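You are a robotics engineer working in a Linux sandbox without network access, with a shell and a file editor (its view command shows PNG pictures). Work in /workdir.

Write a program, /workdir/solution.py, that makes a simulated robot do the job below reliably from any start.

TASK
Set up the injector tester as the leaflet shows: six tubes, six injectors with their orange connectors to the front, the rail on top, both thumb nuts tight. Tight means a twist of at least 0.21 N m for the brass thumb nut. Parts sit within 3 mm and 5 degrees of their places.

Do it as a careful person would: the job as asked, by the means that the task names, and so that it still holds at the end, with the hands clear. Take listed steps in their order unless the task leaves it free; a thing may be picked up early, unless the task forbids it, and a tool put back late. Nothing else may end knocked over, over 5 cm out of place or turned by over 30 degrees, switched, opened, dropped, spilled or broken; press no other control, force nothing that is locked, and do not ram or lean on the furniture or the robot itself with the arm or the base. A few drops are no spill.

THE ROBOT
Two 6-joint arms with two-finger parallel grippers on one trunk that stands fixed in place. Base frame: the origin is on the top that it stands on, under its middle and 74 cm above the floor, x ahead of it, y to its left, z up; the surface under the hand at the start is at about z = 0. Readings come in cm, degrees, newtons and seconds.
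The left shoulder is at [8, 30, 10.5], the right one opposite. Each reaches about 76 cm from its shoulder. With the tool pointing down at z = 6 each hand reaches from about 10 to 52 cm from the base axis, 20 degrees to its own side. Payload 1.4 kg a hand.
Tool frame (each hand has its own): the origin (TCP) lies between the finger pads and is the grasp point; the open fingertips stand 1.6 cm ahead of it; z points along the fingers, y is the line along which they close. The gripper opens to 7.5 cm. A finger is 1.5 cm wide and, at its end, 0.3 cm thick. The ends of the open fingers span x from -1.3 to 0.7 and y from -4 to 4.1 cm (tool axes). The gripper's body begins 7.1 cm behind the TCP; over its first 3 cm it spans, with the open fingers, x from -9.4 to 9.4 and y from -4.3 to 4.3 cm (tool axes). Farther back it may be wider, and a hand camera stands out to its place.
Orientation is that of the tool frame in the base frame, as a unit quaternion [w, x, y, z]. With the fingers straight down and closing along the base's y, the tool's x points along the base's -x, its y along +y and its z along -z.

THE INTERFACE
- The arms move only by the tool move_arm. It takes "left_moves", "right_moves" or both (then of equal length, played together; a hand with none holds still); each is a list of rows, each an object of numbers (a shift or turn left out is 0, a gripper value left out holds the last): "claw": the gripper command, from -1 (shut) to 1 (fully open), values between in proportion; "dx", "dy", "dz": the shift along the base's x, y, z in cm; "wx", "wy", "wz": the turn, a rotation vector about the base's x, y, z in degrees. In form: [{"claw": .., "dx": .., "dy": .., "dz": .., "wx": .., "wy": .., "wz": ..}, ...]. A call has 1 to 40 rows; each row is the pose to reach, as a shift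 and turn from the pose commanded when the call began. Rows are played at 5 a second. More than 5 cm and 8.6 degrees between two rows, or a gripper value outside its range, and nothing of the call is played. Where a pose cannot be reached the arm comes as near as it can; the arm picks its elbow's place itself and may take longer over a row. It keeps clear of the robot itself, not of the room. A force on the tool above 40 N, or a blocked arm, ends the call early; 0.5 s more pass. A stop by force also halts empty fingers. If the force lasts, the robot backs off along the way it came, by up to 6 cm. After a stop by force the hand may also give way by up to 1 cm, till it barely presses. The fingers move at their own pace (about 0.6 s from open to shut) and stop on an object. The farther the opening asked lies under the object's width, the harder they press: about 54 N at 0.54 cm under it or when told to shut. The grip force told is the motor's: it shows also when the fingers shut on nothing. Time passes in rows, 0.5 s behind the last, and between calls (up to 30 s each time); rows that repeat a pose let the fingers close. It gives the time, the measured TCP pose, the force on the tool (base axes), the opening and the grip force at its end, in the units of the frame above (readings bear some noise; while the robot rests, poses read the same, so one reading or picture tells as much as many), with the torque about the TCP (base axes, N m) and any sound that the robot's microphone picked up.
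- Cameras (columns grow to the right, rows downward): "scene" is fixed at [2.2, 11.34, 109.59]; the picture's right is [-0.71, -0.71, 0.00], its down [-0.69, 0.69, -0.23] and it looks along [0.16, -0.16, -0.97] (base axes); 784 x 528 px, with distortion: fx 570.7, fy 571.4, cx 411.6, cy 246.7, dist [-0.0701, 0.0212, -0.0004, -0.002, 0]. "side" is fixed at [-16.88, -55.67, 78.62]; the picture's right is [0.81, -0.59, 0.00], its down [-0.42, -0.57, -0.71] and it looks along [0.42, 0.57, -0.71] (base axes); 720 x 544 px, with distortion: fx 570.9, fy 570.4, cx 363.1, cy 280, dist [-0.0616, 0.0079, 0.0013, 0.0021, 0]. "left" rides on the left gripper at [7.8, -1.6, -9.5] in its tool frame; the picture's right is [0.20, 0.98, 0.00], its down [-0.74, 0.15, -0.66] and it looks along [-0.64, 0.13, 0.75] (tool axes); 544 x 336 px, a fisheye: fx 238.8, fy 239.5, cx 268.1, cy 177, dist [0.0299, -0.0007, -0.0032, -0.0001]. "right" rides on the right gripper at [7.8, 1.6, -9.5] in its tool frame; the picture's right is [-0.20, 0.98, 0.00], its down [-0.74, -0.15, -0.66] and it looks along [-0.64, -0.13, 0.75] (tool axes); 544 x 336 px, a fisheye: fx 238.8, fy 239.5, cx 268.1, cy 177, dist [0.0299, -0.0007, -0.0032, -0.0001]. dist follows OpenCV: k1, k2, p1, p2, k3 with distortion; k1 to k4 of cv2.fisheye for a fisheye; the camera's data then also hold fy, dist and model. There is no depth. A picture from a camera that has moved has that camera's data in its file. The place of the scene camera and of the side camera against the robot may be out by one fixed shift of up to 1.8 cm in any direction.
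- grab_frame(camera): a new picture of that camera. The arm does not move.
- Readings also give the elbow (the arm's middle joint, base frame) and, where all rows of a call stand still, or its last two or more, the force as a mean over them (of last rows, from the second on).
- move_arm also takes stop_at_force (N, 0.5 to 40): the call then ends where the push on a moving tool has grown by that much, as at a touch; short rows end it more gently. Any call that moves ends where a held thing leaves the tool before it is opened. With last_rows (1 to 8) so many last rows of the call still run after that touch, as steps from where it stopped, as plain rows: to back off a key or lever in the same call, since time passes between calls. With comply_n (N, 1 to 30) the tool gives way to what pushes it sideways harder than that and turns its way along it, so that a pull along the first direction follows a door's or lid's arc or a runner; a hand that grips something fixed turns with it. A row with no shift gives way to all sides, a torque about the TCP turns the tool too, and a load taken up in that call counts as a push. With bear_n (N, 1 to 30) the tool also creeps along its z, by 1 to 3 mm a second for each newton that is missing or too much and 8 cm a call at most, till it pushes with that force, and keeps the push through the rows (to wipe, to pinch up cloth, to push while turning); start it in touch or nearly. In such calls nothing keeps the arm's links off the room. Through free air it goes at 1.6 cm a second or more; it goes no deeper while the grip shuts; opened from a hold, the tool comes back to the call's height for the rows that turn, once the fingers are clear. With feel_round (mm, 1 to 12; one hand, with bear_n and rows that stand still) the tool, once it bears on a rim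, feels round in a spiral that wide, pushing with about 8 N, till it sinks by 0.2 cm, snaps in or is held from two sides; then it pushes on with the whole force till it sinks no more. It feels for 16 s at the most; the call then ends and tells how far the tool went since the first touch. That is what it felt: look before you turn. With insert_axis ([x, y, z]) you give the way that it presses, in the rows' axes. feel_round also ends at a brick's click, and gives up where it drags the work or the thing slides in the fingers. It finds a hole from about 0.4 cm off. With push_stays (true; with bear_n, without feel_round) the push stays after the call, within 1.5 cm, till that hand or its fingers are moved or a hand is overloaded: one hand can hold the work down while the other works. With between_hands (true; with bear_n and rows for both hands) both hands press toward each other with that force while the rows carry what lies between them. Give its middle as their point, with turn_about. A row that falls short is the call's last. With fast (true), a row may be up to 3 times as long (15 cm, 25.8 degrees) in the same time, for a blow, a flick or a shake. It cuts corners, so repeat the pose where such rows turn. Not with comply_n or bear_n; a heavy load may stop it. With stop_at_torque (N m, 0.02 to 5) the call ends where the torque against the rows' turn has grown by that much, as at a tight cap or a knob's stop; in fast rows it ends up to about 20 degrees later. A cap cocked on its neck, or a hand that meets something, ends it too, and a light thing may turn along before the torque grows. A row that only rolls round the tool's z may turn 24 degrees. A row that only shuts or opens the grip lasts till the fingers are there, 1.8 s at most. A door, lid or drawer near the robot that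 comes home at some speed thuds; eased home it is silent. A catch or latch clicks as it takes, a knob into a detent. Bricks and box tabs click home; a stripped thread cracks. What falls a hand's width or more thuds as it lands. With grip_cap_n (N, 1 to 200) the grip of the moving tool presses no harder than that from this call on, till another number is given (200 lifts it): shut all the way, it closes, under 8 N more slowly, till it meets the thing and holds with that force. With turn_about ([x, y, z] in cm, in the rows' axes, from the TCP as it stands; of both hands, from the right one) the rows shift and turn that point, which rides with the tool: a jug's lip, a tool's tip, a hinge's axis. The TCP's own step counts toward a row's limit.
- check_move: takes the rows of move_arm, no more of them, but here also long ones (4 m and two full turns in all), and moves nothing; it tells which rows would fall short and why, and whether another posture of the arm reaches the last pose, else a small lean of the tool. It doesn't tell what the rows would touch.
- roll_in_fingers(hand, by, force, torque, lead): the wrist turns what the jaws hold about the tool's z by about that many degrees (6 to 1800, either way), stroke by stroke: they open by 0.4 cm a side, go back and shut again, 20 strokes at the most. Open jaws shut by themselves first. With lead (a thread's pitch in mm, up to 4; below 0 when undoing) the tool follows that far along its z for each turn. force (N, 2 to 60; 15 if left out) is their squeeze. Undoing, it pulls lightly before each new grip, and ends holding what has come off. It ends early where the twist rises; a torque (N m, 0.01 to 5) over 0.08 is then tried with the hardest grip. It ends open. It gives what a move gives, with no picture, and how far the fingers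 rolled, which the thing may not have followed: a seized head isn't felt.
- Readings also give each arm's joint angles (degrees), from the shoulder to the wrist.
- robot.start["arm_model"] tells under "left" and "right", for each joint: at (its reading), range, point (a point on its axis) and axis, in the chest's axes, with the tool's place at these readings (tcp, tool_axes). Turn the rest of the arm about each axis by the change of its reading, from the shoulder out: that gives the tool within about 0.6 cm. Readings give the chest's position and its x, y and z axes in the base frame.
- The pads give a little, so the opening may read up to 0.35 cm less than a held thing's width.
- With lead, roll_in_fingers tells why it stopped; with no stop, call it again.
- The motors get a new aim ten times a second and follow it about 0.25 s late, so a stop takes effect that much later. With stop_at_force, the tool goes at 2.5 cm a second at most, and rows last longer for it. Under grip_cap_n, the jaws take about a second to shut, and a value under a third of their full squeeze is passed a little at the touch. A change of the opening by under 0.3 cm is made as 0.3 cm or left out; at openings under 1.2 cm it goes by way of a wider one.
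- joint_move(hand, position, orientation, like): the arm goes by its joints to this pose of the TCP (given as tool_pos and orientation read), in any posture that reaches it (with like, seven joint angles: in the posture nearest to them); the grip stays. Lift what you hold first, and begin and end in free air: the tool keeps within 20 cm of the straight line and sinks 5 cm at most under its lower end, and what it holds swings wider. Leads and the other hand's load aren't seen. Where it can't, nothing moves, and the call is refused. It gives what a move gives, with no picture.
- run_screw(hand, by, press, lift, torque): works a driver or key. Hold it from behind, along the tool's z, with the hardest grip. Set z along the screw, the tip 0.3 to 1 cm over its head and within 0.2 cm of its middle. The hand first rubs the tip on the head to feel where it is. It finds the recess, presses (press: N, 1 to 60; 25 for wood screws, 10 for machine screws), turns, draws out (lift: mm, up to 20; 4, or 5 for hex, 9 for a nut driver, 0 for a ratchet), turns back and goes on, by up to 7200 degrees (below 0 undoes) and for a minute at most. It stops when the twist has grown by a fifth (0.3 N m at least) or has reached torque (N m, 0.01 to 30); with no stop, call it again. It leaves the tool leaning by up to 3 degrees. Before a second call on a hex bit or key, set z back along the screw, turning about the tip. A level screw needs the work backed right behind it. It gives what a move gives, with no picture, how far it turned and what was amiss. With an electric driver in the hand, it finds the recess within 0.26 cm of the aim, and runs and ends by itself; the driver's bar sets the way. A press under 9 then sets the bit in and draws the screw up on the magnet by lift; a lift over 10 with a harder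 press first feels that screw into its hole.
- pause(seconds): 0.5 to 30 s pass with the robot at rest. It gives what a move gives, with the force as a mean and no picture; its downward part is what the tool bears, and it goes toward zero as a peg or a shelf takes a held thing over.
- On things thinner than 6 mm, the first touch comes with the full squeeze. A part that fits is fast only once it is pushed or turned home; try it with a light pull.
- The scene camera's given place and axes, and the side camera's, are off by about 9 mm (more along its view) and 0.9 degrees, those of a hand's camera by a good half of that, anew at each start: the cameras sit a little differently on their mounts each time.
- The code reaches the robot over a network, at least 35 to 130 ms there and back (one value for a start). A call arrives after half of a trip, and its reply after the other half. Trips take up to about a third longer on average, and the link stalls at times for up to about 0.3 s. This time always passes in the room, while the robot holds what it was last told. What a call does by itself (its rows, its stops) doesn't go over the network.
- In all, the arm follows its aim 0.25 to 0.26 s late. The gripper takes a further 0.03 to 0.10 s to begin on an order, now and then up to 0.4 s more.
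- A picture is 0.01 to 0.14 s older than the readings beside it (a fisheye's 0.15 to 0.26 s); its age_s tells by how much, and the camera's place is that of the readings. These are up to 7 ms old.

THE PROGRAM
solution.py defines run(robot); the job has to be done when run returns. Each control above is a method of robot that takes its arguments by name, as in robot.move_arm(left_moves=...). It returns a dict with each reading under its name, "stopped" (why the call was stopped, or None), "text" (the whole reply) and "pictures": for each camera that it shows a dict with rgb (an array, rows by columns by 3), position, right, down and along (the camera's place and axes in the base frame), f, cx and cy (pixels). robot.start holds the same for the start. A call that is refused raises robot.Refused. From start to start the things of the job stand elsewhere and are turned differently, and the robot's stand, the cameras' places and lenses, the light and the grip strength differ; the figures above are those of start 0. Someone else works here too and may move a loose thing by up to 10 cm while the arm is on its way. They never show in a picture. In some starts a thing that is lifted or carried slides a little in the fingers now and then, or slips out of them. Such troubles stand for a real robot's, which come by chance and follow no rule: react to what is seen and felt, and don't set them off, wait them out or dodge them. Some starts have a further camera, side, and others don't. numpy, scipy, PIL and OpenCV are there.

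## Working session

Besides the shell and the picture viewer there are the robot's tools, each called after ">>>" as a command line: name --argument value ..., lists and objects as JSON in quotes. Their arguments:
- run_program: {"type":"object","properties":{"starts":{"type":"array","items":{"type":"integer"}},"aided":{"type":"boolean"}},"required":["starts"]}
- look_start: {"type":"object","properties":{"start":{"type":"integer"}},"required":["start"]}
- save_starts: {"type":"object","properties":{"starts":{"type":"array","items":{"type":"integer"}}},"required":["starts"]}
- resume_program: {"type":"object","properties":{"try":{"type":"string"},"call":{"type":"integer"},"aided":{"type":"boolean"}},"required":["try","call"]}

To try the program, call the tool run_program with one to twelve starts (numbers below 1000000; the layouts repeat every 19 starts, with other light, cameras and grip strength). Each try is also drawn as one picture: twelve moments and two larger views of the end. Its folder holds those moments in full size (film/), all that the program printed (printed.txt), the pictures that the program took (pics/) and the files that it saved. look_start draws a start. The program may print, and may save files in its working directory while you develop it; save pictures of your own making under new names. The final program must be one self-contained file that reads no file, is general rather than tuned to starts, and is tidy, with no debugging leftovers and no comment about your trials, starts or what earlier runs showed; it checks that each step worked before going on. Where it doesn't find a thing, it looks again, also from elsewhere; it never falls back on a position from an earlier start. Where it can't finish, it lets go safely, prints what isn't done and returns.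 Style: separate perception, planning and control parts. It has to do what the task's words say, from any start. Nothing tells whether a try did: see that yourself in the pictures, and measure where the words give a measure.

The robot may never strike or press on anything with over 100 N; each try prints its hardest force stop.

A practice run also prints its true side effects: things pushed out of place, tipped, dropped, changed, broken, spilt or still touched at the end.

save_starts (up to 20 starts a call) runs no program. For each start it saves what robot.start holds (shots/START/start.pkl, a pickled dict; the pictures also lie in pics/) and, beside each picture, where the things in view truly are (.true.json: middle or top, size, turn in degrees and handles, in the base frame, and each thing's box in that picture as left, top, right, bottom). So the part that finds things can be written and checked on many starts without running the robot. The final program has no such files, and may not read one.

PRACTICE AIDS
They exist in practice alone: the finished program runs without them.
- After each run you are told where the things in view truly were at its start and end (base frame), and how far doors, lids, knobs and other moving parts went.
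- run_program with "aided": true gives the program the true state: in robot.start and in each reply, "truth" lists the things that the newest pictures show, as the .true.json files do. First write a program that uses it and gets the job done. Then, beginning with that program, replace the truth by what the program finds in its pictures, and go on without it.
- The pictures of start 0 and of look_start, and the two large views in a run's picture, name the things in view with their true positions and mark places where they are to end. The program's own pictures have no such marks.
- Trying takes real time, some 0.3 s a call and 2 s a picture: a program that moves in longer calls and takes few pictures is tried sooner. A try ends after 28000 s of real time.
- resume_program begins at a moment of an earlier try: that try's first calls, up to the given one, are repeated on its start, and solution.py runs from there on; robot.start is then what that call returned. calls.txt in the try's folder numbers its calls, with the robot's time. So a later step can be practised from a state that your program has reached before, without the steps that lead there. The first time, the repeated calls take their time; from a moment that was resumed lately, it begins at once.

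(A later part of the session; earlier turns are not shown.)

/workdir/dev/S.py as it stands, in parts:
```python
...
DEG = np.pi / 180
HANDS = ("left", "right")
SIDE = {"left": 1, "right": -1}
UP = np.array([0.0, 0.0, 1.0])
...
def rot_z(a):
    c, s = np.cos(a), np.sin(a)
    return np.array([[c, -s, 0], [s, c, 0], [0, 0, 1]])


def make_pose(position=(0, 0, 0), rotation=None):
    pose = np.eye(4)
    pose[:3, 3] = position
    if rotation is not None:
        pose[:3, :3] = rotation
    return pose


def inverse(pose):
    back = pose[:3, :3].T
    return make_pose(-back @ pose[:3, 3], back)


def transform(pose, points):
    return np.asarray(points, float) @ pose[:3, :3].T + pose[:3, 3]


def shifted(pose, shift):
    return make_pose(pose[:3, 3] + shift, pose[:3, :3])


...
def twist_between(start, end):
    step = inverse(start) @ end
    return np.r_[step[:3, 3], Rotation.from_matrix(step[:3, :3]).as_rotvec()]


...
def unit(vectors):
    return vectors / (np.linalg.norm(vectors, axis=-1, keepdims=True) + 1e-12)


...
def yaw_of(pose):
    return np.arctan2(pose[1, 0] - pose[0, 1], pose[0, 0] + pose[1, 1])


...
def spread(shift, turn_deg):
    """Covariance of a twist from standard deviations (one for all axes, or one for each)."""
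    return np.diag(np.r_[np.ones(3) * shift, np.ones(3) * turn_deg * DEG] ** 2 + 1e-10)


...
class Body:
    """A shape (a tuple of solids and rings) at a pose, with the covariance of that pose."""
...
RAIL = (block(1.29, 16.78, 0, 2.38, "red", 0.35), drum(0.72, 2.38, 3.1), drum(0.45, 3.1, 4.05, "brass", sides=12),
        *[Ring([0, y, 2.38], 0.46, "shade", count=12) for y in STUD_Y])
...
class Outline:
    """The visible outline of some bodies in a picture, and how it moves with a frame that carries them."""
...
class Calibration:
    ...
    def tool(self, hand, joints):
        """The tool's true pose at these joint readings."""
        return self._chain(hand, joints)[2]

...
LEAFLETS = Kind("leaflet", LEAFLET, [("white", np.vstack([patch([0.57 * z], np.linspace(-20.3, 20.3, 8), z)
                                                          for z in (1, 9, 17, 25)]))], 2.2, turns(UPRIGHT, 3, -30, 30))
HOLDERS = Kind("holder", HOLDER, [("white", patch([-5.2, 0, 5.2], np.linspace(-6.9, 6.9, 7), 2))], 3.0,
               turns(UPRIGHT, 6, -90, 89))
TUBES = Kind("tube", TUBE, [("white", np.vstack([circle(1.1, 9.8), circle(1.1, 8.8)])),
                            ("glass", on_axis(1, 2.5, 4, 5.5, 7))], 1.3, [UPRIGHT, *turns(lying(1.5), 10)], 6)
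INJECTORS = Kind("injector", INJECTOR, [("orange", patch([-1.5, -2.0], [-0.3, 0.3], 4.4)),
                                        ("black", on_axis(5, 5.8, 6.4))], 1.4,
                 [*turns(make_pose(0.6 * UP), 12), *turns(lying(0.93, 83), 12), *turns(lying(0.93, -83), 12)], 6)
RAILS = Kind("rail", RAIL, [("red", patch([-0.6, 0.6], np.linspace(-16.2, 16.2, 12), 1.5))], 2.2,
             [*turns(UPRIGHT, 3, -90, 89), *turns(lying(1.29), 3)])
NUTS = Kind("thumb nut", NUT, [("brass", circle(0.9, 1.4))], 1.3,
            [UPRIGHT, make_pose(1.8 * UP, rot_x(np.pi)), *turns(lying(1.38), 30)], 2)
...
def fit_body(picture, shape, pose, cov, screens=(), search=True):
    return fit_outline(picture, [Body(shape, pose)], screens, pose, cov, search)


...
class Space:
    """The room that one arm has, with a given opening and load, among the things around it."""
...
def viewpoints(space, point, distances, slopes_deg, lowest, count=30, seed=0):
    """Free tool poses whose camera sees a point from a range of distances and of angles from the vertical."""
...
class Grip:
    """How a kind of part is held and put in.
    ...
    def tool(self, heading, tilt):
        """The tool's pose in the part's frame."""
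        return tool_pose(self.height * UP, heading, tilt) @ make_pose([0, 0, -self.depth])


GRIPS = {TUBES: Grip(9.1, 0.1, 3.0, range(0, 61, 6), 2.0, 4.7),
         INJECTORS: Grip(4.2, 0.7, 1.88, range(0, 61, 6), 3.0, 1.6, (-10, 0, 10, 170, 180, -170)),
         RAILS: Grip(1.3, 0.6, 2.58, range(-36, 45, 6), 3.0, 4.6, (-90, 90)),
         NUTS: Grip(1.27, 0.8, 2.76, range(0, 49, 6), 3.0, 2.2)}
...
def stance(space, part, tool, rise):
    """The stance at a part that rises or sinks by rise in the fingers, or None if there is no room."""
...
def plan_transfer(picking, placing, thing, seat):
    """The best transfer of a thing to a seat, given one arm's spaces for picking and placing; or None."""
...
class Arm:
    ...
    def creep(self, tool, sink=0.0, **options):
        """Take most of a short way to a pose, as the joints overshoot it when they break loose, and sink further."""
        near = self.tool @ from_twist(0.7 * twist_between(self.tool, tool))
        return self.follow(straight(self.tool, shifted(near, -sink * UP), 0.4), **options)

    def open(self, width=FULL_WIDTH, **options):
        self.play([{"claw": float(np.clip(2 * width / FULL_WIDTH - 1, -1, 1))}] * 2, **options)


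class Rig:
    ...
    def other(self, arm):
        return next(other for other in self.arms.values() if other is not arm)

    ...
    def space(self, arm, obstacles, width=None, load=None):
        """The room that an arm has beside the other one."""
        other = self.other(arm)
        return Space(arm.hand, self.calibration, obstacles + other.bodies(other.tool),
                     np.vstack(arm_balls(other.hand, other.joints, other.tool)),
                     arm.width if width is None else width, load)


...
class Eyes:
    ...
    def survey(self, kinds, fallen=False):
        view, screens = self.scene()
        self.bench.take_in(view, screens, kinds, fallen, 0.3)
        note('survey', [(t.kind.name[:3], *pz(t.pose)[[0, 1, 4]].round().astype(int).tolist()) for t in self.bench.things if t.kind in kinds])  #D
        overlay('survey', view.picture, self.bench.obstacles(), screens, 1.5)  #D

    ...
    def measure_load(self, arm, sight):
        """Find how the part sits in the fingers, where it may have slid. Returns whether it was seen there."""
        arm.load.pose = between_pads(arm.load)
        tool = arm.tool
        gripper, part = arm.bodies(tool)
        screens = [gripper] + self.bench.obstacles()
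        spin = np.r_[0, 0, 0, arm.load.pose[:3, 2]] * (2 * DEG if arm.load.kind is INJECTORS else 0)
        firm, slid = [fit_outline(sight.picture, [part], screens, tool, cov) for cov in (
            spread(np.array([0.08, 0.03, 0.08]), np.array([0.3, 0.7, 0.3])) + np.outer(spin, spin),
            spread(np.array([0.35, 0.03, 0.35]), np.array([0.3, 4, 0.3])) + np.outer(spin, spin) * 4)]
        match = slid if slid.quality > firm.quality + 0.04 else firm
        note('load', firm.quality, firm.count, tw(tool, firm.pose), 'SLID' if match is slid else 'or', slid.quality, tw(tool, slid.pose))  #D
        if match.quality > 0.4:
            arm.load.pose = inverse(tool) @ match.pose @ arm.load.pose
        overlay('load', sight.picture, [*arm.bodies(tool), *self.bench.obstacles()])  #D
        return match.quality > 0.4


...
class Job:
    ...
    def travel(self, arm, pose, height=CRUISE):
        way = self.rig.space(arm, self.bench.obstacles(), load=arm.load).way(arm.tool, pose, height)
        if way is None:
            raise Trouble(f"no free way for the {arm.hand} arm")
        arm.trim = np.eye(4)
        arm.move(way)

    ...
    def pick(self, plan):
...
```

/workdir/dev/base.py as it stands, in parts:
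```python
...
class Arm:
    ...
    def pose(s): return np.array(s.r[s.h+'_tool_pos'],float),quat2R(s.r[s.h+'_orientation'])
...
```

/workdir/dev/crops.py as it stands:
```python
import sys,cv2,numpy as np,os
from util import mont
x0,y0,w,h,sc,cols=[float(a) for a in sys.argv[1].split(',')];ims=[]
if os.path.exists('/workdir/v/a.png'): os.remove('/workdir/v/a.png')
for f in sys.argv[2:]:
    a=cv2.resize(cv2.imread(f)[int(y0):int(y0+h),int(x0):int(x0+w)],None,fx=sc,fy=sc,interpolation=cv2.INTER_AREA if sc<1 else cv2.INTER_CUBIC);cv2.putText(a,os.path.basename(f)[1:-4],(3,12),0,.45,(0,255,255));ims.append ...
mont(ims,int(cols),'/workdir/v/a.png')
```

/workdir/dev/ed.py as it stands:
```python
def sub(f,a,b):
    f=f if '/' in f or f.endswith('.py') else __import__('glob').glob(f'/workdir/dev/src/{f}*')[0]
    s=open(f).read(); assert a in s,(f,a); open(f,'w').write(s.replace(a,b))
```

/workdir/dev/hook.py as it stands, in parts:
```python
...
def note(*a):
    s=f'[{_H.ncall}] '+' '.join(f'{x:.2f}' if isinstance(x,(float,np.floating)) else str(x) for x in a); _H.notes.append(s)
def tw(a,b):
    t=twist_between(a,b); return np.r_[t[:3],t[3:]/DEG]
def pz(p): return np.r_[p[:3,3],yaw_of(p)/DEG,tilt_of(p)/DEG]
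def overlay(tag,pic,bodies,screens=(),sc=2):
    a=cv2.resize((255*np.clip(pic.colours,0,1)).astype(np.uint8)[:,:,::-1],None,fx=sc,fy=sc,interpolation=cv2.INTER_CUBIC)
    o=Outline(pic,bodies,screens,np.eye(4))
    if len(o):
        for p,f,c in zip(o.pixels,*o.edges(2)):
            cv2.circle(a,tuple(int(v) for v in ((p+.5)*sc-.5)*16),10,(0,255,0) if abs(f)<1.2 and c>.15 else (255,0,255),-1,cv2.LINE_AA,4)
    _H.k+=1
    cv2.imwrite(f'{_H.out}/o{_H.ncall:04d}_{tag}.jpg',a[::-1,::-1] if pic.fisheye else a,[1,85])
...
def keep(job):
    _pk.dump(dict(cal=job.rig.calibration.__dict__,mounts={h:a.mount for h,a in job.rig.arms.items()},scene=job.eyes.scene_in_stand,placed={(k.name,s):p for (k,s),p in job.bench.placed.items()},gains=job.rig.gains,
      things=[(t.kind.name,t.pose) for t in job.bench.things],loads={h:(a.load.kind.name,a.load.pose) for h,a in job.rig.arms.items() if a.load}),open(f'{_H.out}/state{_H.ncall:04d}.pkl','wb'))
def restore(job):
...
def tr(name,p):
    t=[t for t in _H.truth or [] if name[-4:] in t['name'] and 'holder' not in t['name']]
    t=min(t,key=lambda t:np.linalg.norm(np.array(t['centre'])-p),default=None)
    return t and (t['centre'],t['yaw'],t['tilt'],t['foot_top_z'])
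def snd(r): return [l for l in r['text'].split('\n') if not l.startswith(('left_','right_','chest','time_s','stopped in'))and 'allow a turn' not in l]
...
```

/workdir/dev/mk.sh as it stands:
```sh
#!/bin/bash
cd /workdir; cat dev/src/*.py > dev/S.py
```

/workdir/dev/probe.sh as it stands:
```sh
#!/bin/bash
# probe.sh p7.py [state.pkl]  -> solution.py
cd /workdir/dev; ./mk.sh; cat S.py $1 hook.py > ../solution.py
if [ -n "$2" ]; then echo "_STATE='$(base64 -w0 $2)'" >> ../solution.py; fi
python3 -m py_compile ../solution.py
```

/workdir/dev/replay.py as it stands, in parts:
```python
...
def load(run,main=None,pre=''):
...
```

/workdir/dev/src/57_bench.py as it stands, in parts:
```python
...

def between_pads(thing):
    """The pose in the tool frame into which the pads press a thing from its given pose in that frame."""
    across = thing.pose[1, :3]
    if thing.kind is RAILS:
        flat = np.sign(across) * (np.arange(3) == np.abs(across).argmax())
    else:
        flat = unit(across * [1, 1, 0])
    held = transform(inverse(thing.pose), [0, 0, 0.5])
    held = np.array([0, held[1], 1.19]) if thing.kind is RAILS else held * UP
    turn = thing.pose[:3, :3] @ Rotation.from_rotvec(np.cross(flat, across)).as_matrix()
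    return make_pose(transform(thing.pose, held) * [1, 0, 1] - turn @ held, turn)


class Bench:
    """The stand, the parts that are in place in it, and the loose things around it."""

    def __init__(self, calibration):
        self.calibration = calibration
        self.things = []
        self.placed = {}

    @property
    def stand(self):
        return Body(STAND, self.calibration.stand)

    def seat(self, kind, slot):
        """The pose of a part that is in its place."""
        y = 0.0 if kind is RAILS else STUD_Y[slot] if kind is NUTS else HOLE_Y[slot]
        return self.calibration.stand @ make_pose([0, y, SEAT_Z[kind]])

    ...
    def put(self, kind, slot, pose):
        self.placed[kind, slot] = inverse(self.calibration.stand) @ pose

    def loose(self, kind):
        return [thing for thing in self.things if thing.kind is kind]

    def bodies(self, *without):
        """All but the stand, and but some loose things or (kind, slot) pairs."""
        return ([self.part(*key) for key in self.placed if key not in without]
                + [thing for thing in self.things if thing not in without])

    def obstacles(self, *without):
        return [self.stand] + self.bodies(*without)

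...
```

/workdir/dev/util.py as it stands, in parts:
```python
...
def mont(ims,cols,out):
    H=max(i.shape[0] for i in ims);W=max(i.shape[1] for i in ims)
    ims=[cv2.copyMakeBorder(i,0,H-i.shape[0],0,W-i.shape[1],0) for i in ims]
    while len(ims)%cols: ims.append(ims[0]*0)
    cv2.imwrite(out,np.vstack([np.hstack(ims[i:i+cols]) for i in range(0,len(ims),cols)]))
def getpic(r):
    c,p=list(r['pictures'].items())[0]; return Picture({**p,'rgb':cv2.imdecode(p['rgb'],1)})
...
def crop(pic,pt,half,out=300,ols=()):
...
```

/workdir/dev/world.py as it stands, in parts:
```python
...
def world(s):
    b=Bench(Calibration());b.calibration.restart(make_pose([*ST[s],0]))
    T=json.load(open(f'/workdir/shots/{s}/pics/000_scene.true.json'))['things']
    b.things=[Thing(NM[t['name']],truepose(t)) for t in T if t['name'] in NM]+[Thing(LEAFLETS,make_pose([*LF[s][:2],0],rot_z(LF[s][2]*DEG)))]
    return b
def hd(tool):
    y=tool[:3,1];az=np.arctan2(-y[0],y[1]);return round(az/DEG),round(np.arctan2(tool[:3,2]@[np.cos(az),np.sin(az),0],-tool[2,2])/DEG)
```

```bash
cd /workdir/dev && head -20 ../runs/010_start10/notes.txt | cut -c1-200; python3 crops.py 0,0,1088,672,.5,2 ../runs/010_start10/o*pick.jpg ../runs/010_start10/o*load.jpg; python3 - <<'E'
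import pickle
L=pickle.load(open('../runs/010_start10/log.pkl','rb'));print(L[-1][2]['text'][:900])
E
```

```text
[1] survey [('thu', 50, -31, 0), ('thu', 57, 20, 0), ('rai', 49, 2, 0), ('hol', 27, -40, 0), ('lea', 58, -10, 0)]
[1] PLAN right 3.94 [ 0.33  0.38 -0.87] [ 0.25  0.43 -0.87]
[5] pick rail 0.81 185 [-0.16 -0.11  0.1  -0.15  0.01 -0.47]
[7] pick rail 0.77 180 [-0.12 -0.25 -0.07 -0.04  0.   -0.06]
[9] pick rail 0.76 181 [-0.06  0.08 -0.03 -0.04 -0.    0.04]
[11] gripped 1.33 [-1.3 -0.7  3. ] 52.9
[12] lifted 1.33 [-5.4 -4.3 -5.5]
[13] load 0.02 127 [ 0.02  0.    0.01 -0.    0.    0.  ] SLID 0.06 [ 0.16  0.    0.13 -0.   -0.   -0.  ]
[13] ([47.9, 1.8, 4.1], -101.0, 2, [1.5, 6.7]) [] [ 47.32   1.51   2.29 -40.4    2.97]
[15] look right 94 0.78 [ 0.01 -0.01  0.    0.09  0.04 -0.01]
[15] load 0.05 129 [ 0.  0.  0. -0.  0. -0.] SLID 0.30 [-0.14  0.   -0.09 -0.03 18.   -0.04]
[15] ([31.7, -4.7, 22.9], -62.0, 1, [20.7, 25.2]) [31.44 -5.04 21.31 -2.52  0.64] [4.5 1.6 0. ]
[18] look left 195 0.79 [-0.04 -0.09  0.06  0.23 -0.05  0.06]
[19] Traceback (most recent call last):
  File "solution.py", line 1657, in run
    try: _run(_Proxy(robot))
         ~~~~^^^^^^^^^^^^^^^
  File "solution.py", line 1590, in run
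    job.travel(oth,max(ps,key=sp.slack),3);s=E.look(oth);overlay('obs',s.picture,[*arm.bodies(arm.tool),*b.obstacles()])
    ~~~~~~~~~~^^^^^^^^^^^^^^^^^^^^^^^^^^^^
time_s: 822.6
left_tool_pos: [25.21, 11.93, 22.32]
left_orientation: [0.548, 0.075, 0.832, -0.046]
left_wrist_force: [2.0, -3.9, 4.1]
left_wrist_torque: [-0.12, -0.01, -0.03]
left_gripper_width: 3.77
left_grasp_force: 0.7
left_joint angles: [69.5, -35.6, 0.0, 126.1, 39.9, 142.3, 33.6]
left_elbow: [1.31, 42.49, 32.0]
right_tool_pos: [31.26, -3.8, 26.28]
right_orientation: [-0.227, 0.695, -0.652, -0.203]
right_wrist_force: [-0.7, 4.2, -5.0]
right_wrist_torque: [-0.16, -0.16, -0.03]
right_gripper_width: 1.33
right_grasp_force: 52.5
right_joint angles: [39.2, 10.9, 0.0, 62.7, 81.6, 63.9, -48.7]
right_elbow: [11.42, -25.61, 36.4]
left joints allow a turn about the tool's z of: [170.0, -90.0]
chest position: [-0.0, 0.0, 10.49]
chest axes: [[1.0, 0.0, 0.0], [0.0, 1.0, 0.0], [0.0, 0.0, 1.0]]
```

View /workdir/v/a.png

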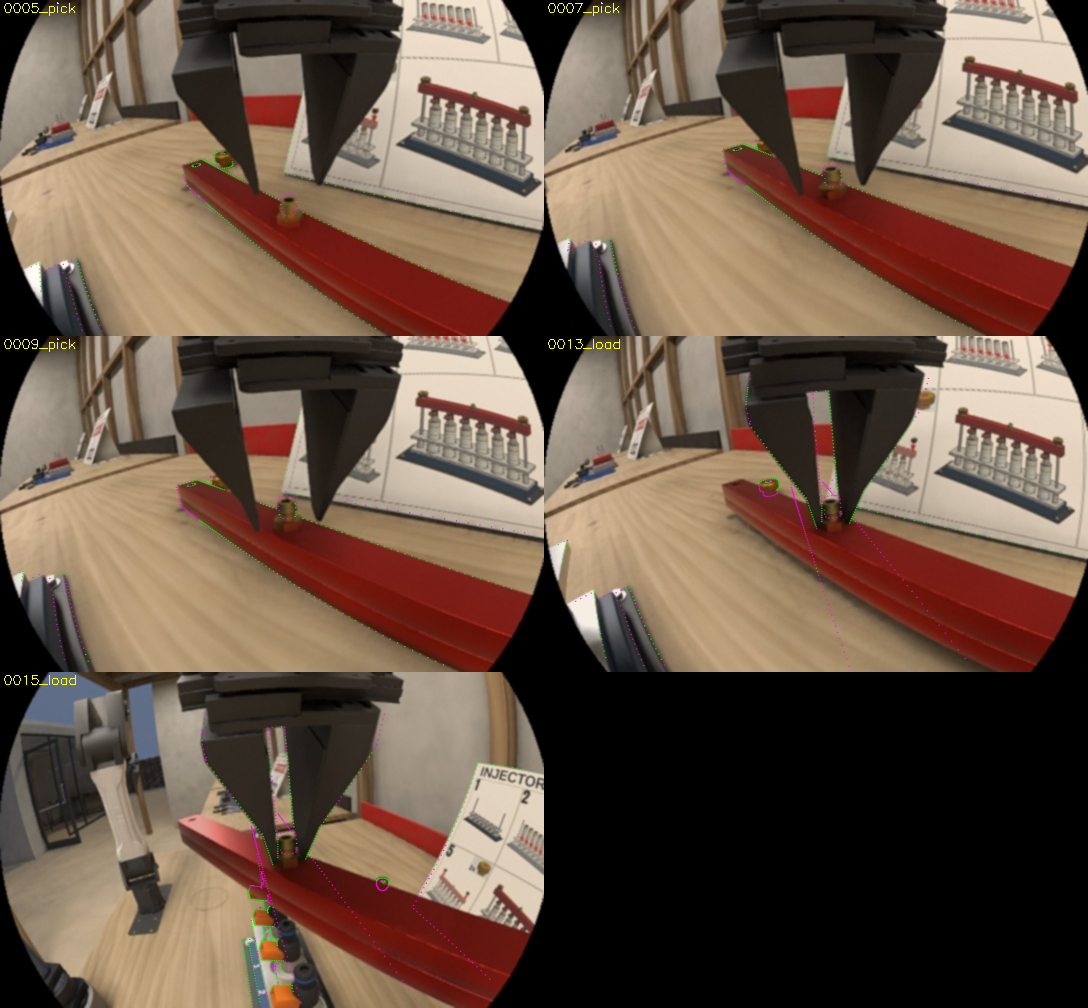

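```bash
cd /workdir/dev && python3 - <<'E'
from ed import sub
s=open('src/57_bench.py').read()
a=s.index('def between_pads');b=s.index('class Bench')
s=s[:a]+'''def between_pads(pose):
    """The pose in the tool frame into which the pads press a round part from a given pose in that frame."""
    held = transform(inverse(pose), [0, 0, 0.5]) * UP
    turn = Rotation.from_rotvec(np.cross(pose[:3, 2], unit(pose[:3, 2] * [1, 0, 1]))).as_matrix() @ pose[:3, :3]
    return make_pose(transform(pose, held) * [1, 0, 1] - turn @ held, turn)


'''+s[b:]
open('src/57_bench.py','w').write(s)
sub('75','between_pads(arm.load)','between_pads(arm.load.pose)')
sub('75','''        spin = np.r_[0, 0, 0, arm.load.pose[:3, 2]] * (2 * DEG if arm.load.kind is INJECTORS else 0)
''','''        spin = np.r_[0, 0, 0, arm.load.pose[:3, 2]] * (2 * DEG if arm.load.kind in (INJECTORS, RAILS) else 0)
        rock = 1.0 if arm.load.kind is RAILS else 0.3
''')
sub('75','[0.3, 0.7, 0.3]','[rock, 0.7, rock]')
sub('75','[0.3, 4, 0.3]','[rock, 4, rock]')
sub('62','Grip(1.3, 0.6, 2.58, range(-36, 45, 6), 3.0, 4.6, (-90, 90))','Grip(3.5, 0.9, 1.4, range(18, 49, 6), 3.0, 4.6, (-12, 0, 12, 168, 180, -168))')
E
./mk.sh; cat > t2.py <<'E'
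from world import *
Z=np.zeros((0,4))
for s in range(19):
    b=world(s)
    for k in (TUBES,INJECTORS):
        for t in b.loose(k): b.things.remove(t)
        for i in range(6): b.put(k,i,b.seat(k,i))
    th=b.loose(RAILS)[0];print(s,end=' ')
    for h in HANDS:
        p=plan_transfer(*[Space(h,b.calibration,b.obstacles(th),Z,1.4+p) for p in (2,.7)],th,b.seat(RAILS,0))
        print(p and f'{h[0]}{hd(p.pick.tool)[0]}>{hd(p.place.tool)[0]}t{hd(p.place.tool)[1]}c{p.cost:.0f}',end=' ')
    print('|',end=' ')
E
python3 t2.py
cat > p7.py <<'E'
def run(robot):
    job=Job(robot);restore(job);b=job.bench;E=job.eyes
    E.survey((LEAFLETS,HOLDERS,RAILS,NUTS))
    plan=job.plan(b.loose(RAILS),b.seat(RAILS,0));arm=job.rig.arms[plan.hand];oth=job.rig.other(arm)
    note('PLAN',plan.hand,plan.cost,plan.pick.tool[:3,2],plan.place.tool[:3,2])
    job.pick(plan);note(tr('rail',arm.tool[:3,3]),snd(job.rig.readings),pz(arm.tool@arm.load.pose));keep(job)
    job.travel(arm,shifted(plan.goal,6*UP)@inverse(arm.load.pose))
    for seed,(y,sl) in enumerate(((15*SIDE[oth.hand],(100,115)),(0,(45,60)))):
        sp=job.rig.space(oth,b.obstacles());ps=viewpoints(sp,transform(b.stand.pose,[0,y,20]),(20,28) if y==0 else (14,22),sl,3,seed=seed)
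        job.travel(oth,max(ps,key=sp.slack),3);s=E.look(oth);overlay('obs',s.picture,[*arm.bodies(arm.tool),*b.obstacles()])
    gs=inverse(b.stand.pose)@plan.goal
    def look():
        s=E.look(arm);E.measure_load(arm,s);g=b.stand.pose@gs;P=arm.tool@arm.load.pose
        so=E.look(oth);m=fit_body(so.picture,RAIL,P,spread(.15,.7),so.screens[:1]+so.screens[2:]+b.obstacles());overlay('obs',so.picture,[Body(RAIL,m.pose),*b.obstacles()])
        note('RAIL',tw(g,P),'obs',m.quality,tw(g,m.pose),tr('rail',arm.tool[:3,3]),arm.force);return g
    for h in (5.7,5.4,5.2,5.1,5.0):
        g=look();arm.creep(shifted(g,h*UP)@inverse(arm.load.pose))
    keep(job)
    for k in range(4):
        look();st=arm.creep(arm.tool,.4);note(st,arm.force)
    look()
E
./probe.sh p7.py ../runs/008_start10/state.pkl
```

```text
0 None None | 1 None None | 2 None None | 3 None None | 4 None None | 5 None None | 6 None None | 7 None None | 8 None None | 9 None None | 10 None r1>12t30c21 | 11 None None | 12 None None | 13 None None | 14 None None | 15 None None | 16 None r9>12t30c6 | 17 None None | 18 None None | 
```

```bash
cd /workdir/dev && cat > t2.py <<'E'
from world import *
Z=np.zeros((0,4))
for s in range(19):
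    b=world(s)
    for k in (TUBES,INJECTORS):
        for t in b.loose(k): b.things.remove(t)
        for i in range(6): b.put(k,i,b.seat(k,i))
    th=b.loose(RAILS)[0];P=th.pose if abs(yaw_of(th.pose))<np.pi/2 else th.pose@make_pose(rotation=rot_z(np.pi));print(s,end=' ')
    for h in HANDS:
        sp=[Space(h,b.calibration,b.obstacles(th),Z,1.4+p) for p in (2,.7)];out=[]
        for hdg in range(-120,121,15):
            ok=[]
            for tilt in range(12,61,6):
                t=GRIPS[RAILS].tool(hdg*DEG,tilt*DEG)
                if stance(sp[1],Body(RAIL,b.seat(RAILS,0)),b.seat(RAILS,0)@t,5.4) and stance(sp[0],th,P@t,3): ok.append(tilt)
            if ok: out.append(f'{hdg}:{ok[0]}-{ok[-1]}')
        print(h[0],*out,end=' ')
    print()
E
python3 t2.py
```

```text
0 l -90:36-36 -75:30-54 -60:30-54 -45:30-48 -30:30-30 r 75:30-48 90:36-36 
1 l -90:36-36 -75:30-54 -60:24-30 r 45:30-30 60:30-48 75:30-54 90:36-36 
2 l -75:36-54 -60:30-54 -45:30-48 r 60:24-30 75:30-48 90:36-36 
3 l -90:36-36 -75:30-54 -60:24-54 -45:24-30 r 90:36-36 
4 l -90:36-36 -75:30-48 -60:30-30 r 30:24-30 45:24-48 60:24-54 75:30-54 90:36-36 
5 l -90:36-36 -75:30-54 -60:30-54 -45:30-30 r 60:24-30 75:30-54 90:36-36 
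6 l -90:36-36 -75:30-54 -60:24-48 -45:24-24 r 75:30-48 90:36-36 
7 l -90:36-36 -75:30-54 -60:24-42 -45:24-24 r 60:30-48 75:36-54 
8 l -90:36-36 -75:30-36 r 45:24-24 60:24-48 75:30-54 90:36-36 
9 l -60:36-54 -45:30-54 -30:24-30 r 
10 l -90:36-36 -75:30-54 -60:30-54 -45:30-54 -30:30-36 r 30:24-30 45:24-30 60:24-54 75:30-54 90:36-36 
11 l -75:36-54 -60:30-54 -45:30-54 r 60:24-30 75:30-48 90:36-36 
12 l -90:36-36 -75:30-54 -60:24-24 r 75:30-30 90:36-36 
13 l -120:42-54 -105:30-36 -90:30-36 -75:24-54 -60:24-54 -45:30-30 r 75:24-48 90:30-36 105:36-36 
14 l r 
15 l -90:36-36 -75:30-54 -60:24-36 -45:24-30 r 45:30-36 60:30-54 75:30-54 90:36-36 
16 l -75:36-54 -60:30-54 -45:30-54 -30:30-42 r 15:30-30 30:24-36 45:24-54 60:24-54 75:30-54 90:36-36 
17 l -90:36-36 -75:30-30 r 90:36-36 
18 l 30:36-48 r 
```

```bash
cd /workdir/dev && python3 - <<'E'
from ed import sub
sub('62','(-12, 0, 12, 168, 180, -168))','range(-180, 180, 10))')
E
./probe.sh p7.py ../runs/008_start10/state.pkl
```

```text
(no output)
```

>>> resume_program --try "008_start10" --call 390 --aided true

```text
start 10: the program ran to its end; ended at 836 s after 47 calls; force stops 0; side effects: test rail is still touched; picture: runs/011_start10/film.png
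truly, at the start (base frame, cm): measuring tube middle [20.9, 16.3, 5.0], turned -99.0 degrees; fuel injector middle [22.6, -36.0, 4.0], turned -76.0 degrees; measuring tube middle [25.8, 25.0, 5.0], turned 85.0 degrees; fuel injector middle [23.8, -40.9, 4.0], turned -76.0 degrees; measuring tube middle [28.1, 31.9, 5.0], turned -77.0 degrees; fuel injector middle [25.0, -45.7, 4.0], turned -76.0 degrees; measuring tube middle [31.8, 20.2, 5.0], turned -107.0 degrees; fuel injector middle [28.9, -34.4, 4.0], turned -76.0 degrees; measuring tube middle [47.7, 25.7, 5.0], turned -88.0 degrees; fuel injector middle [30.1, -39.3, 4.0], turned -76.0 degrees; measuring tube middle [34.0, 33.7, 5.0], turned -64.0 degrees; fuel injector middle [31.3, -44.1, 4.0], turned -76.0 degrees; red fuel rail middle [48.7, 2.5, 2.1], turned -101.0 degrees; brass thumb nut middle [57.3, 19.7, 1.0], turned -58.0 degrees; brass thumb nut middle [50.1, -30.8, 1.0], turned -91.0 degrees; injector holder middle [27.5, -40.0, 1.1], turned -76.0 degrees
truly, at the end (base frame, cm): measuring tube middle [31.5, -16.5, 7.0], turned -79.0 degrees; fuel injector middle [30.8, 6.5, 13.8], turned -89.0 degrees; measuring tube middle [31.5, 6.5, 7.0], turned 104.0 degrees; fuel injector middle [30.8, 1.9, 13.8], turned -90.0 degrees; measuring tube middle [31.5, -11.9, 7.0], turned -138.0 degrees; fuel injector middle [30.8, -2.7, 13.8], turned -90.0 degrees; measuring tube middle [31.5, -7.3, 7.0], turned -107.0 degrees; fuel injector middle [30.8, -7.3, 13.8], turned -90.0 degrees; measuring tube middle [31.5, 1.9, 7.0], turned -99.0 degrees; fuel injector middle [30.8, -11.9, 13.8], turned -90.0 degrees; measuring tube middle [31.5, -2.7, 7.0], turned -74.0 degrees; fuel injector middle [30.7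, -16.5, 13.8], turned -91.0 degrees; red fuel rail middle [32.3, -3.9, 22.6], turned -90.0 degrees; brass thumb nut middle [57.3, 19.7, 1.0], turned -58.0 degrees; brass thumb nut middle [50.1, -30.8, 1.0], turned -91.0 degrees; leaflet middle [67.7, -10.5, 13.3], turned -91.0 degrees
[47] calls 47 real 68.18 in calls 56.84
```

```bash
cd /workdir/dev && cat ../runs/011_start10/notes.txt | grep -v "load" | cut -c1-200; cd ../runs/011_start10; python3 ../../dev/crops.py 0,0,1088,672,.55,2 $(ls o*obs.jpg | sed -n '1p;7p') $(ls o*load.jpg | sed -n '6p;10p')
```

```text
[1] survey [('thu', 50, -31, 0), ('thu', 57, 20, 0), ('rai', 49, 2, 0), ('hol', 27, -40, 0), ('lea', 58, -10, 0)]
[1] PLAN right 3.98 [ 0.33  0.38 -0.87] [ 0.25  0.43 -0.87]
[5] pick rail 0.79 182 [-0.21 -0.48  0.05 -0.04  0.01 -0.22]
[7] pick rail 0.76 182 [ 0.01  0.11  0.05 -0.05 -0.01 -0.3 ]
[9] pick rail 0.77 184 [-0.08  0.06 -0.   -0.04 -0.01 -0.06]
[10] gripped 1.33 [2.4 1.9 2.2] 53.0
[11] lifted 1.33 [-0.3 -0.8 -5.1]
[12] ([48.2, 2.0, 4.2], -101.0, 2, [1.7, 6.6]) [] [ 47.69   1.72   2.43 -12.1    2.13]
[16] look left 269 0.72 [-0.03  0.02  0.   -0.09 -0.06  0.09]
[18] look left 159 0.81 [-0.06 -0.11  0.05  0.29 -0.07  0.06]
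[19] look right 128 0.91 [ 0.03  0.02  0.   -0.02  0.08 -0.05]
[20] look left 158 0.81 [-0.04 -0.09  0.04  0.25 -0.04  0.05]
[20] RAIL [-0.05 -0.34  6.08 -0.49  0.39 -0.14] obs 0.78 [-0.01  0.12  6.04 -0.22  0.31  0.8 ] ([31.7, -4.8, 23.5], -90.0, 1, [21.3, 25.7]) [ 1.2  1.1 -2.8]
[22] look right 130 0.88 [ 0.   -0.02  0.01  0.1   0.02 -0.03]
[23] look left 155 0.82 [-0.02 -0.08  0.03  0.24 -0.    0.06]
[23] RAIL [ 0.05 -0.09  5.93 -0.33  0.13 -0.  ] obs 0.77 [ 0.1   0.32  5.92 -0.05  0.05  0.96] ([31.8, -4.6, 23.4], -90.0, 1, [21.2, 25.6]) [ 1.4  1.2 -2. ]
[25] look right 124 0.85 [ 0.02 -0.01  0.01  0.03  0.07 -0.03]
[26] look left 143 0.83 [-0.01 -0.07  0.01  0.23 -0.01  0.05]
[26] RAIL [ 0.03 -0.04  5.42  0.04 -0.22  0.21] obs 0.74 [ 0.08  0.39  5.42  0.19 -0.26  1.12] ([31.8, -4.5, 22.9], -90.0, 0, [20.7, 25.0]) [ 3.2  2.8 -0.5]
[28] look right 128 0.89 [ 0.01 -0.02  0.01  0.09  0.05 -0.04]
[29] look left 141 0.82 [-0.01 -0.06  0.01  0.2  -0.    0.05]
[29] RAIL [ 0.02 -0.03  5.26  0.11 -0.22  0.06] obs 0.75 [ 0.04  0.4   5.27  0.31 -0.35  1.09] ([31.8, -4.5, 22.7], -90.0, 0, [20.6, 24.8]) [ 3.6  1.8 -0.7]
[31] look right 124 0.88 [ 0.02  0.    0.    0.01  0.06 -0.05]
[32] look left 142 0.81 [-0.   -0.06  0.01  0.19  0.01  0.05]
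[32] RAIL [ 0.1   0.06  5.27 -0.01 -0.18 -0.02] obs 0.72 [ 0.14  0.46  5.29  0.25 -0.29  1.15] ([31.9, -4.4, 22.7], -90.0, 0, [20.6, 24.8]) [ 0.6  0.7 -1.6]
[34] look right 127 0.89 [ 0.   -0.03  0.01  0.1   0.01 -0.03]
[35] look left 141 0.82 [-0.   -0.05  0.    0.18  0.01  0.06]
[35] RAIL [ 0.1   0.09  5.19  0.19 -0.28  0.  ] obs 0.74 [ 0.14  0.48  5.22  0.49 -0.41  1.2 ] ([31.9, -4.4, 22.7], -90.0, 0, [20.6, 24.7]) [2.4 1.4 2.2]
[36] None [2.  0.4 7.6]
[37] look right 124 0.88 [ 0.01 -0.01  0.01  0.07  0.05 -0.04]
[38] look left 140 0.80 [-0.   -0.05  0.    0.17  0.01  0.05]
[38] RAIL [ 0.1   0.08  5.11  0.1  -0.92  0.12] obs 0.75 [ 0.17  0.49  5.21  0.46 -1.02  1.16] ([31.9, -4.4, 22.7], -90.0, 0, [20.6, 24.7]) [2.  0.4 7.6]
[39] None [-0.5 -3.  10.8]
[40] look right 123 0.89 [-0.03 -0.03  0.01  0.15 -0.08 -0.04]
[41] look left 138 0.79 [-0.   -0.05  0.    0.17  0.01  0.06]
[41] RAIL [ 0.13  0.07  5.03  0.15 -1.2   0.07] obs 0.76 [ 0.21  0.49  5.18  0.43 -1.3   1.08] ([31.9, -4.4, 22.7], -90.0, 0, [20.6, 24.7]) [-0.5 -3.  10.8]
[42] None [-3.6 -3.1 11.2]
[43] look right 118 0.88 [-0.05 -0.02  0.    0.13 -0.16 -0.02]
[44] look left 141 0.79 [ 0.   -0.05  0.    0.17  0.02  0.05]
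[44] RAIL [ 0.36  0.21  4.94  0.25 -1.65  0.23] obs 0.77 [ 0.47  0.69  5.13  0.33 -1.61  0.9 ] ([32.0, -4.2, 22.7], -90.0, 1, [20.6, 24.7]) [-3.6 -3.1 11.2]
[45] None [-2.4 -3.4 12.9]
[46] look right 109 0.83 [-0.06 -0.03  0.    0.14 -0.2   0.02]
[47] look left 141 0.77 [-0.   -0.04  0.    0.16  0.02  0.06]
[47] RAIL [ 0.67  0.47  4.88  0.24 -2.02  0.32] obs 0.75 [ 0.79  1.02  5.1   0.37 -1.94  0.99] ([32.3, -3.9, 22.6], -90.0, 1, [20.6, 24.7]) [-2.4 -3.4 12.9]
[47] calls 47 real 68.18 in calls 56.84
```

View /workdir/v/a.png

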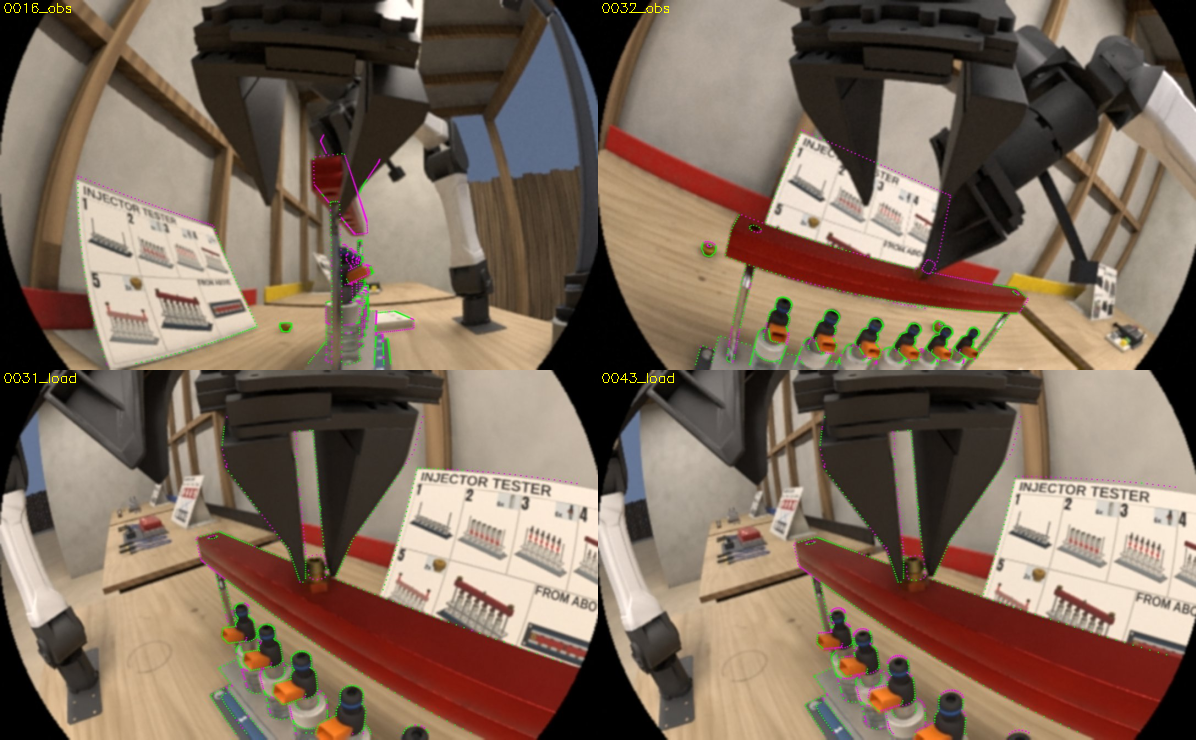

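```bash
cd /workdir/dev && grep load ../runs/011_start10/notes.txt | head -3 | cut -c1-150; cat >> util.py <<'E'
def fits(run):
    L=pickle.load(open(f'/workdir/runs/{run}/log.pkl','rb'));F=pickle.load(open(f'/workdir/runs/{run}/fits.pkl','rb'))
    for f in F: f['L']=L;f['name']=f['bodies'][0][0]
    return L,F
def fitpic(f):
    p=getpic(f['L'][f['call']][2]);p.pose=f['pose'];p.colours=p.raw*np.nan_to_num(f['gain'],nan=1).astype(np.float32)
    return p,[Body(eval(n),P) for n,P in f['bodies']],[Body(eval(n),P) for n,P in f['screens'] if n]
def tw(a,b):
    t=twist_between(a,b); return np.r_[t[:3],t[3:]/DEG]
def show_(ims,cols):
    import os
    if os.path.exists('/workdir/v/a.png'): os.remove('/workdir/v/a.png')
    mont(ims,cols,'/workdir/v/a.png')
E
cat > t3.py <<'E'
from util import *
L,F=fits('011_start10');ims=[]
print([t for t in L[31][2]['truth'] if 'rail' in t['name']])
for f in F:
    if f['name']=='RAIL' and f['call'] in (9,31,32):
        p,B,Sc=fitpic(f);P=f['result']@inverse(f['frame'])@B[0].pose;print(f['call'],transform(inverse(Sc[0].pose)@P,[0,0,3.5]))
        if f['call']!=globals().get('last'):
            o=Outline(p,[Body(RAIL,P)],Sc,P);ims+=[crop(p,transform(P,q),h,290,[o]) for q,h in (([0,15.2,1],3),([0,0,2.2],2.6),([0,-7 if f['call']<32 else -15.2,1],3))]
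        last=f['call']
show_(ims,3)
E
python3 t3.py
```

```text
[12] load 0.65 186 [ 0.03  0.01  0.03 -0.24  0.33  0.48] or 0.66 [-0.01  0.01  0.06 -0.32  0.51  0.66]
[19] load 0.77 186 [ 0.01  0.01  0.   -0.55 -0.1  -0.06] or 0.74 [ 0.1   0.   -0.05 -0.11 -0.54 -0.45]
[22] load 0.76 187 [ 0.01  0.01 -0.   -0.37 -0.06  0.17] or 0.76 [ 0.11 -0.   -0.06  0.12 -0.52 -0.24]
[{'name': 'red fuel rail', 'centre': [31.9, -4.4, 22.7], 'size': [33.6, 2.6, 4.1], 'yaw': -90.0, 'tilt': 0, 'foot_top_z': [20.6, 24.8]}]
9 [ 64.835 -33.636  -7.982]
31 [0.304 0.013 1.036]
31 [ 0.377 -0.003  0.997]
32 [-0.009  0.177  1.2  ]
```

View /workdir/v/a.png

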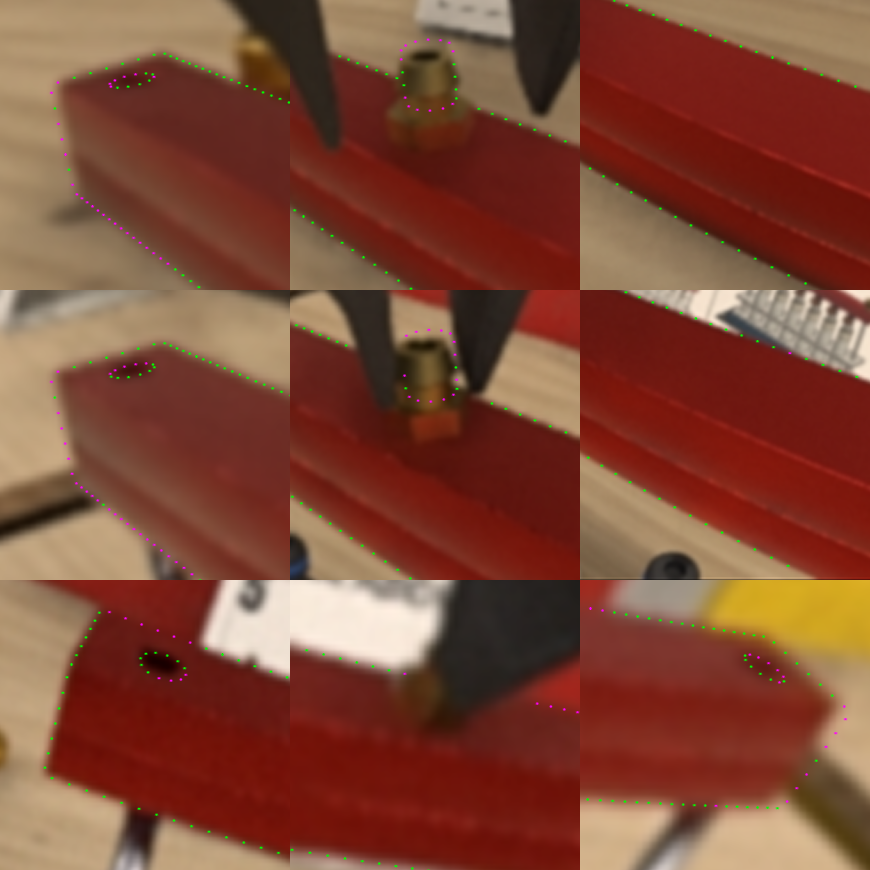

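```bash
cd /workdir/dev && cat > t3.py <<'E'
from util import *
L,F=fits('011_start10');ims=[]
for c in (16,31,32):
    f=[f for f in F if f['call']==c and f['name']=='STAND'][0];p,B,Sc=fitpic(f);st=B[0].pose
    p.pose=f['frame']@inverse(f['result'])@p.pose
    t=[t for t in L[c][2]['truth'] if 'rail' in t['name']][0];print(t,st[:3,3],yaw_of(st)/DEG,transform(inverse(st),p.pose[:3,3]))
    P=st@make_pose(np.array(t['centre'])-[31.5,-5,2.075])
    o=Outline(p,[Body(RAIL,P),B[0]],[],P);ims+=[crop(p,transform(P,q),h,290,[o]) for q,h in (([0,15.2,0.5],3),([0,0,2.2] if c>16 else [0,8,0],2.6),([0,-7 if c<32 else -15.2,.5],3))]
show_(ims,3)
E
python3 t3.py
```

```text
{'name': 'red fuel rail', 'centre': [31.7, -4.8, 23.5], 'size': [33.6, 2.6, 4.1], 'yaw': -90.0, 'tilt': 1, 'foot_top_z': [21.2, 25.7]} [31.274 -4.856  0.   ] -0.47358669655999436 [-3.196 35.885 15.017]
{'name': 'red fuel rail', 'centre': [31.9, -4.4, 22.7], 'size': [33.6, 2.6, 4.1], 'yaw': -90.0, 'tilt': 0, 'foot_top_z': [20.6, 24.8]} [31.251 -4.859  0.   ] -0.44169105030687383 [-7.716 -9.029 29.963]
{'name': 'red fuel rail', 'centre': [31.9, -4.4, 22.7], 'size': [33.6, 2.6, 4.1], 'yaw': -90.0, 'tilt': 0, 'foot_top_z': [20.6, 24.8]} [31.251 -4.859  0.   ] -0.4411526460715203 [-18.135  14.791  33.608]
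```

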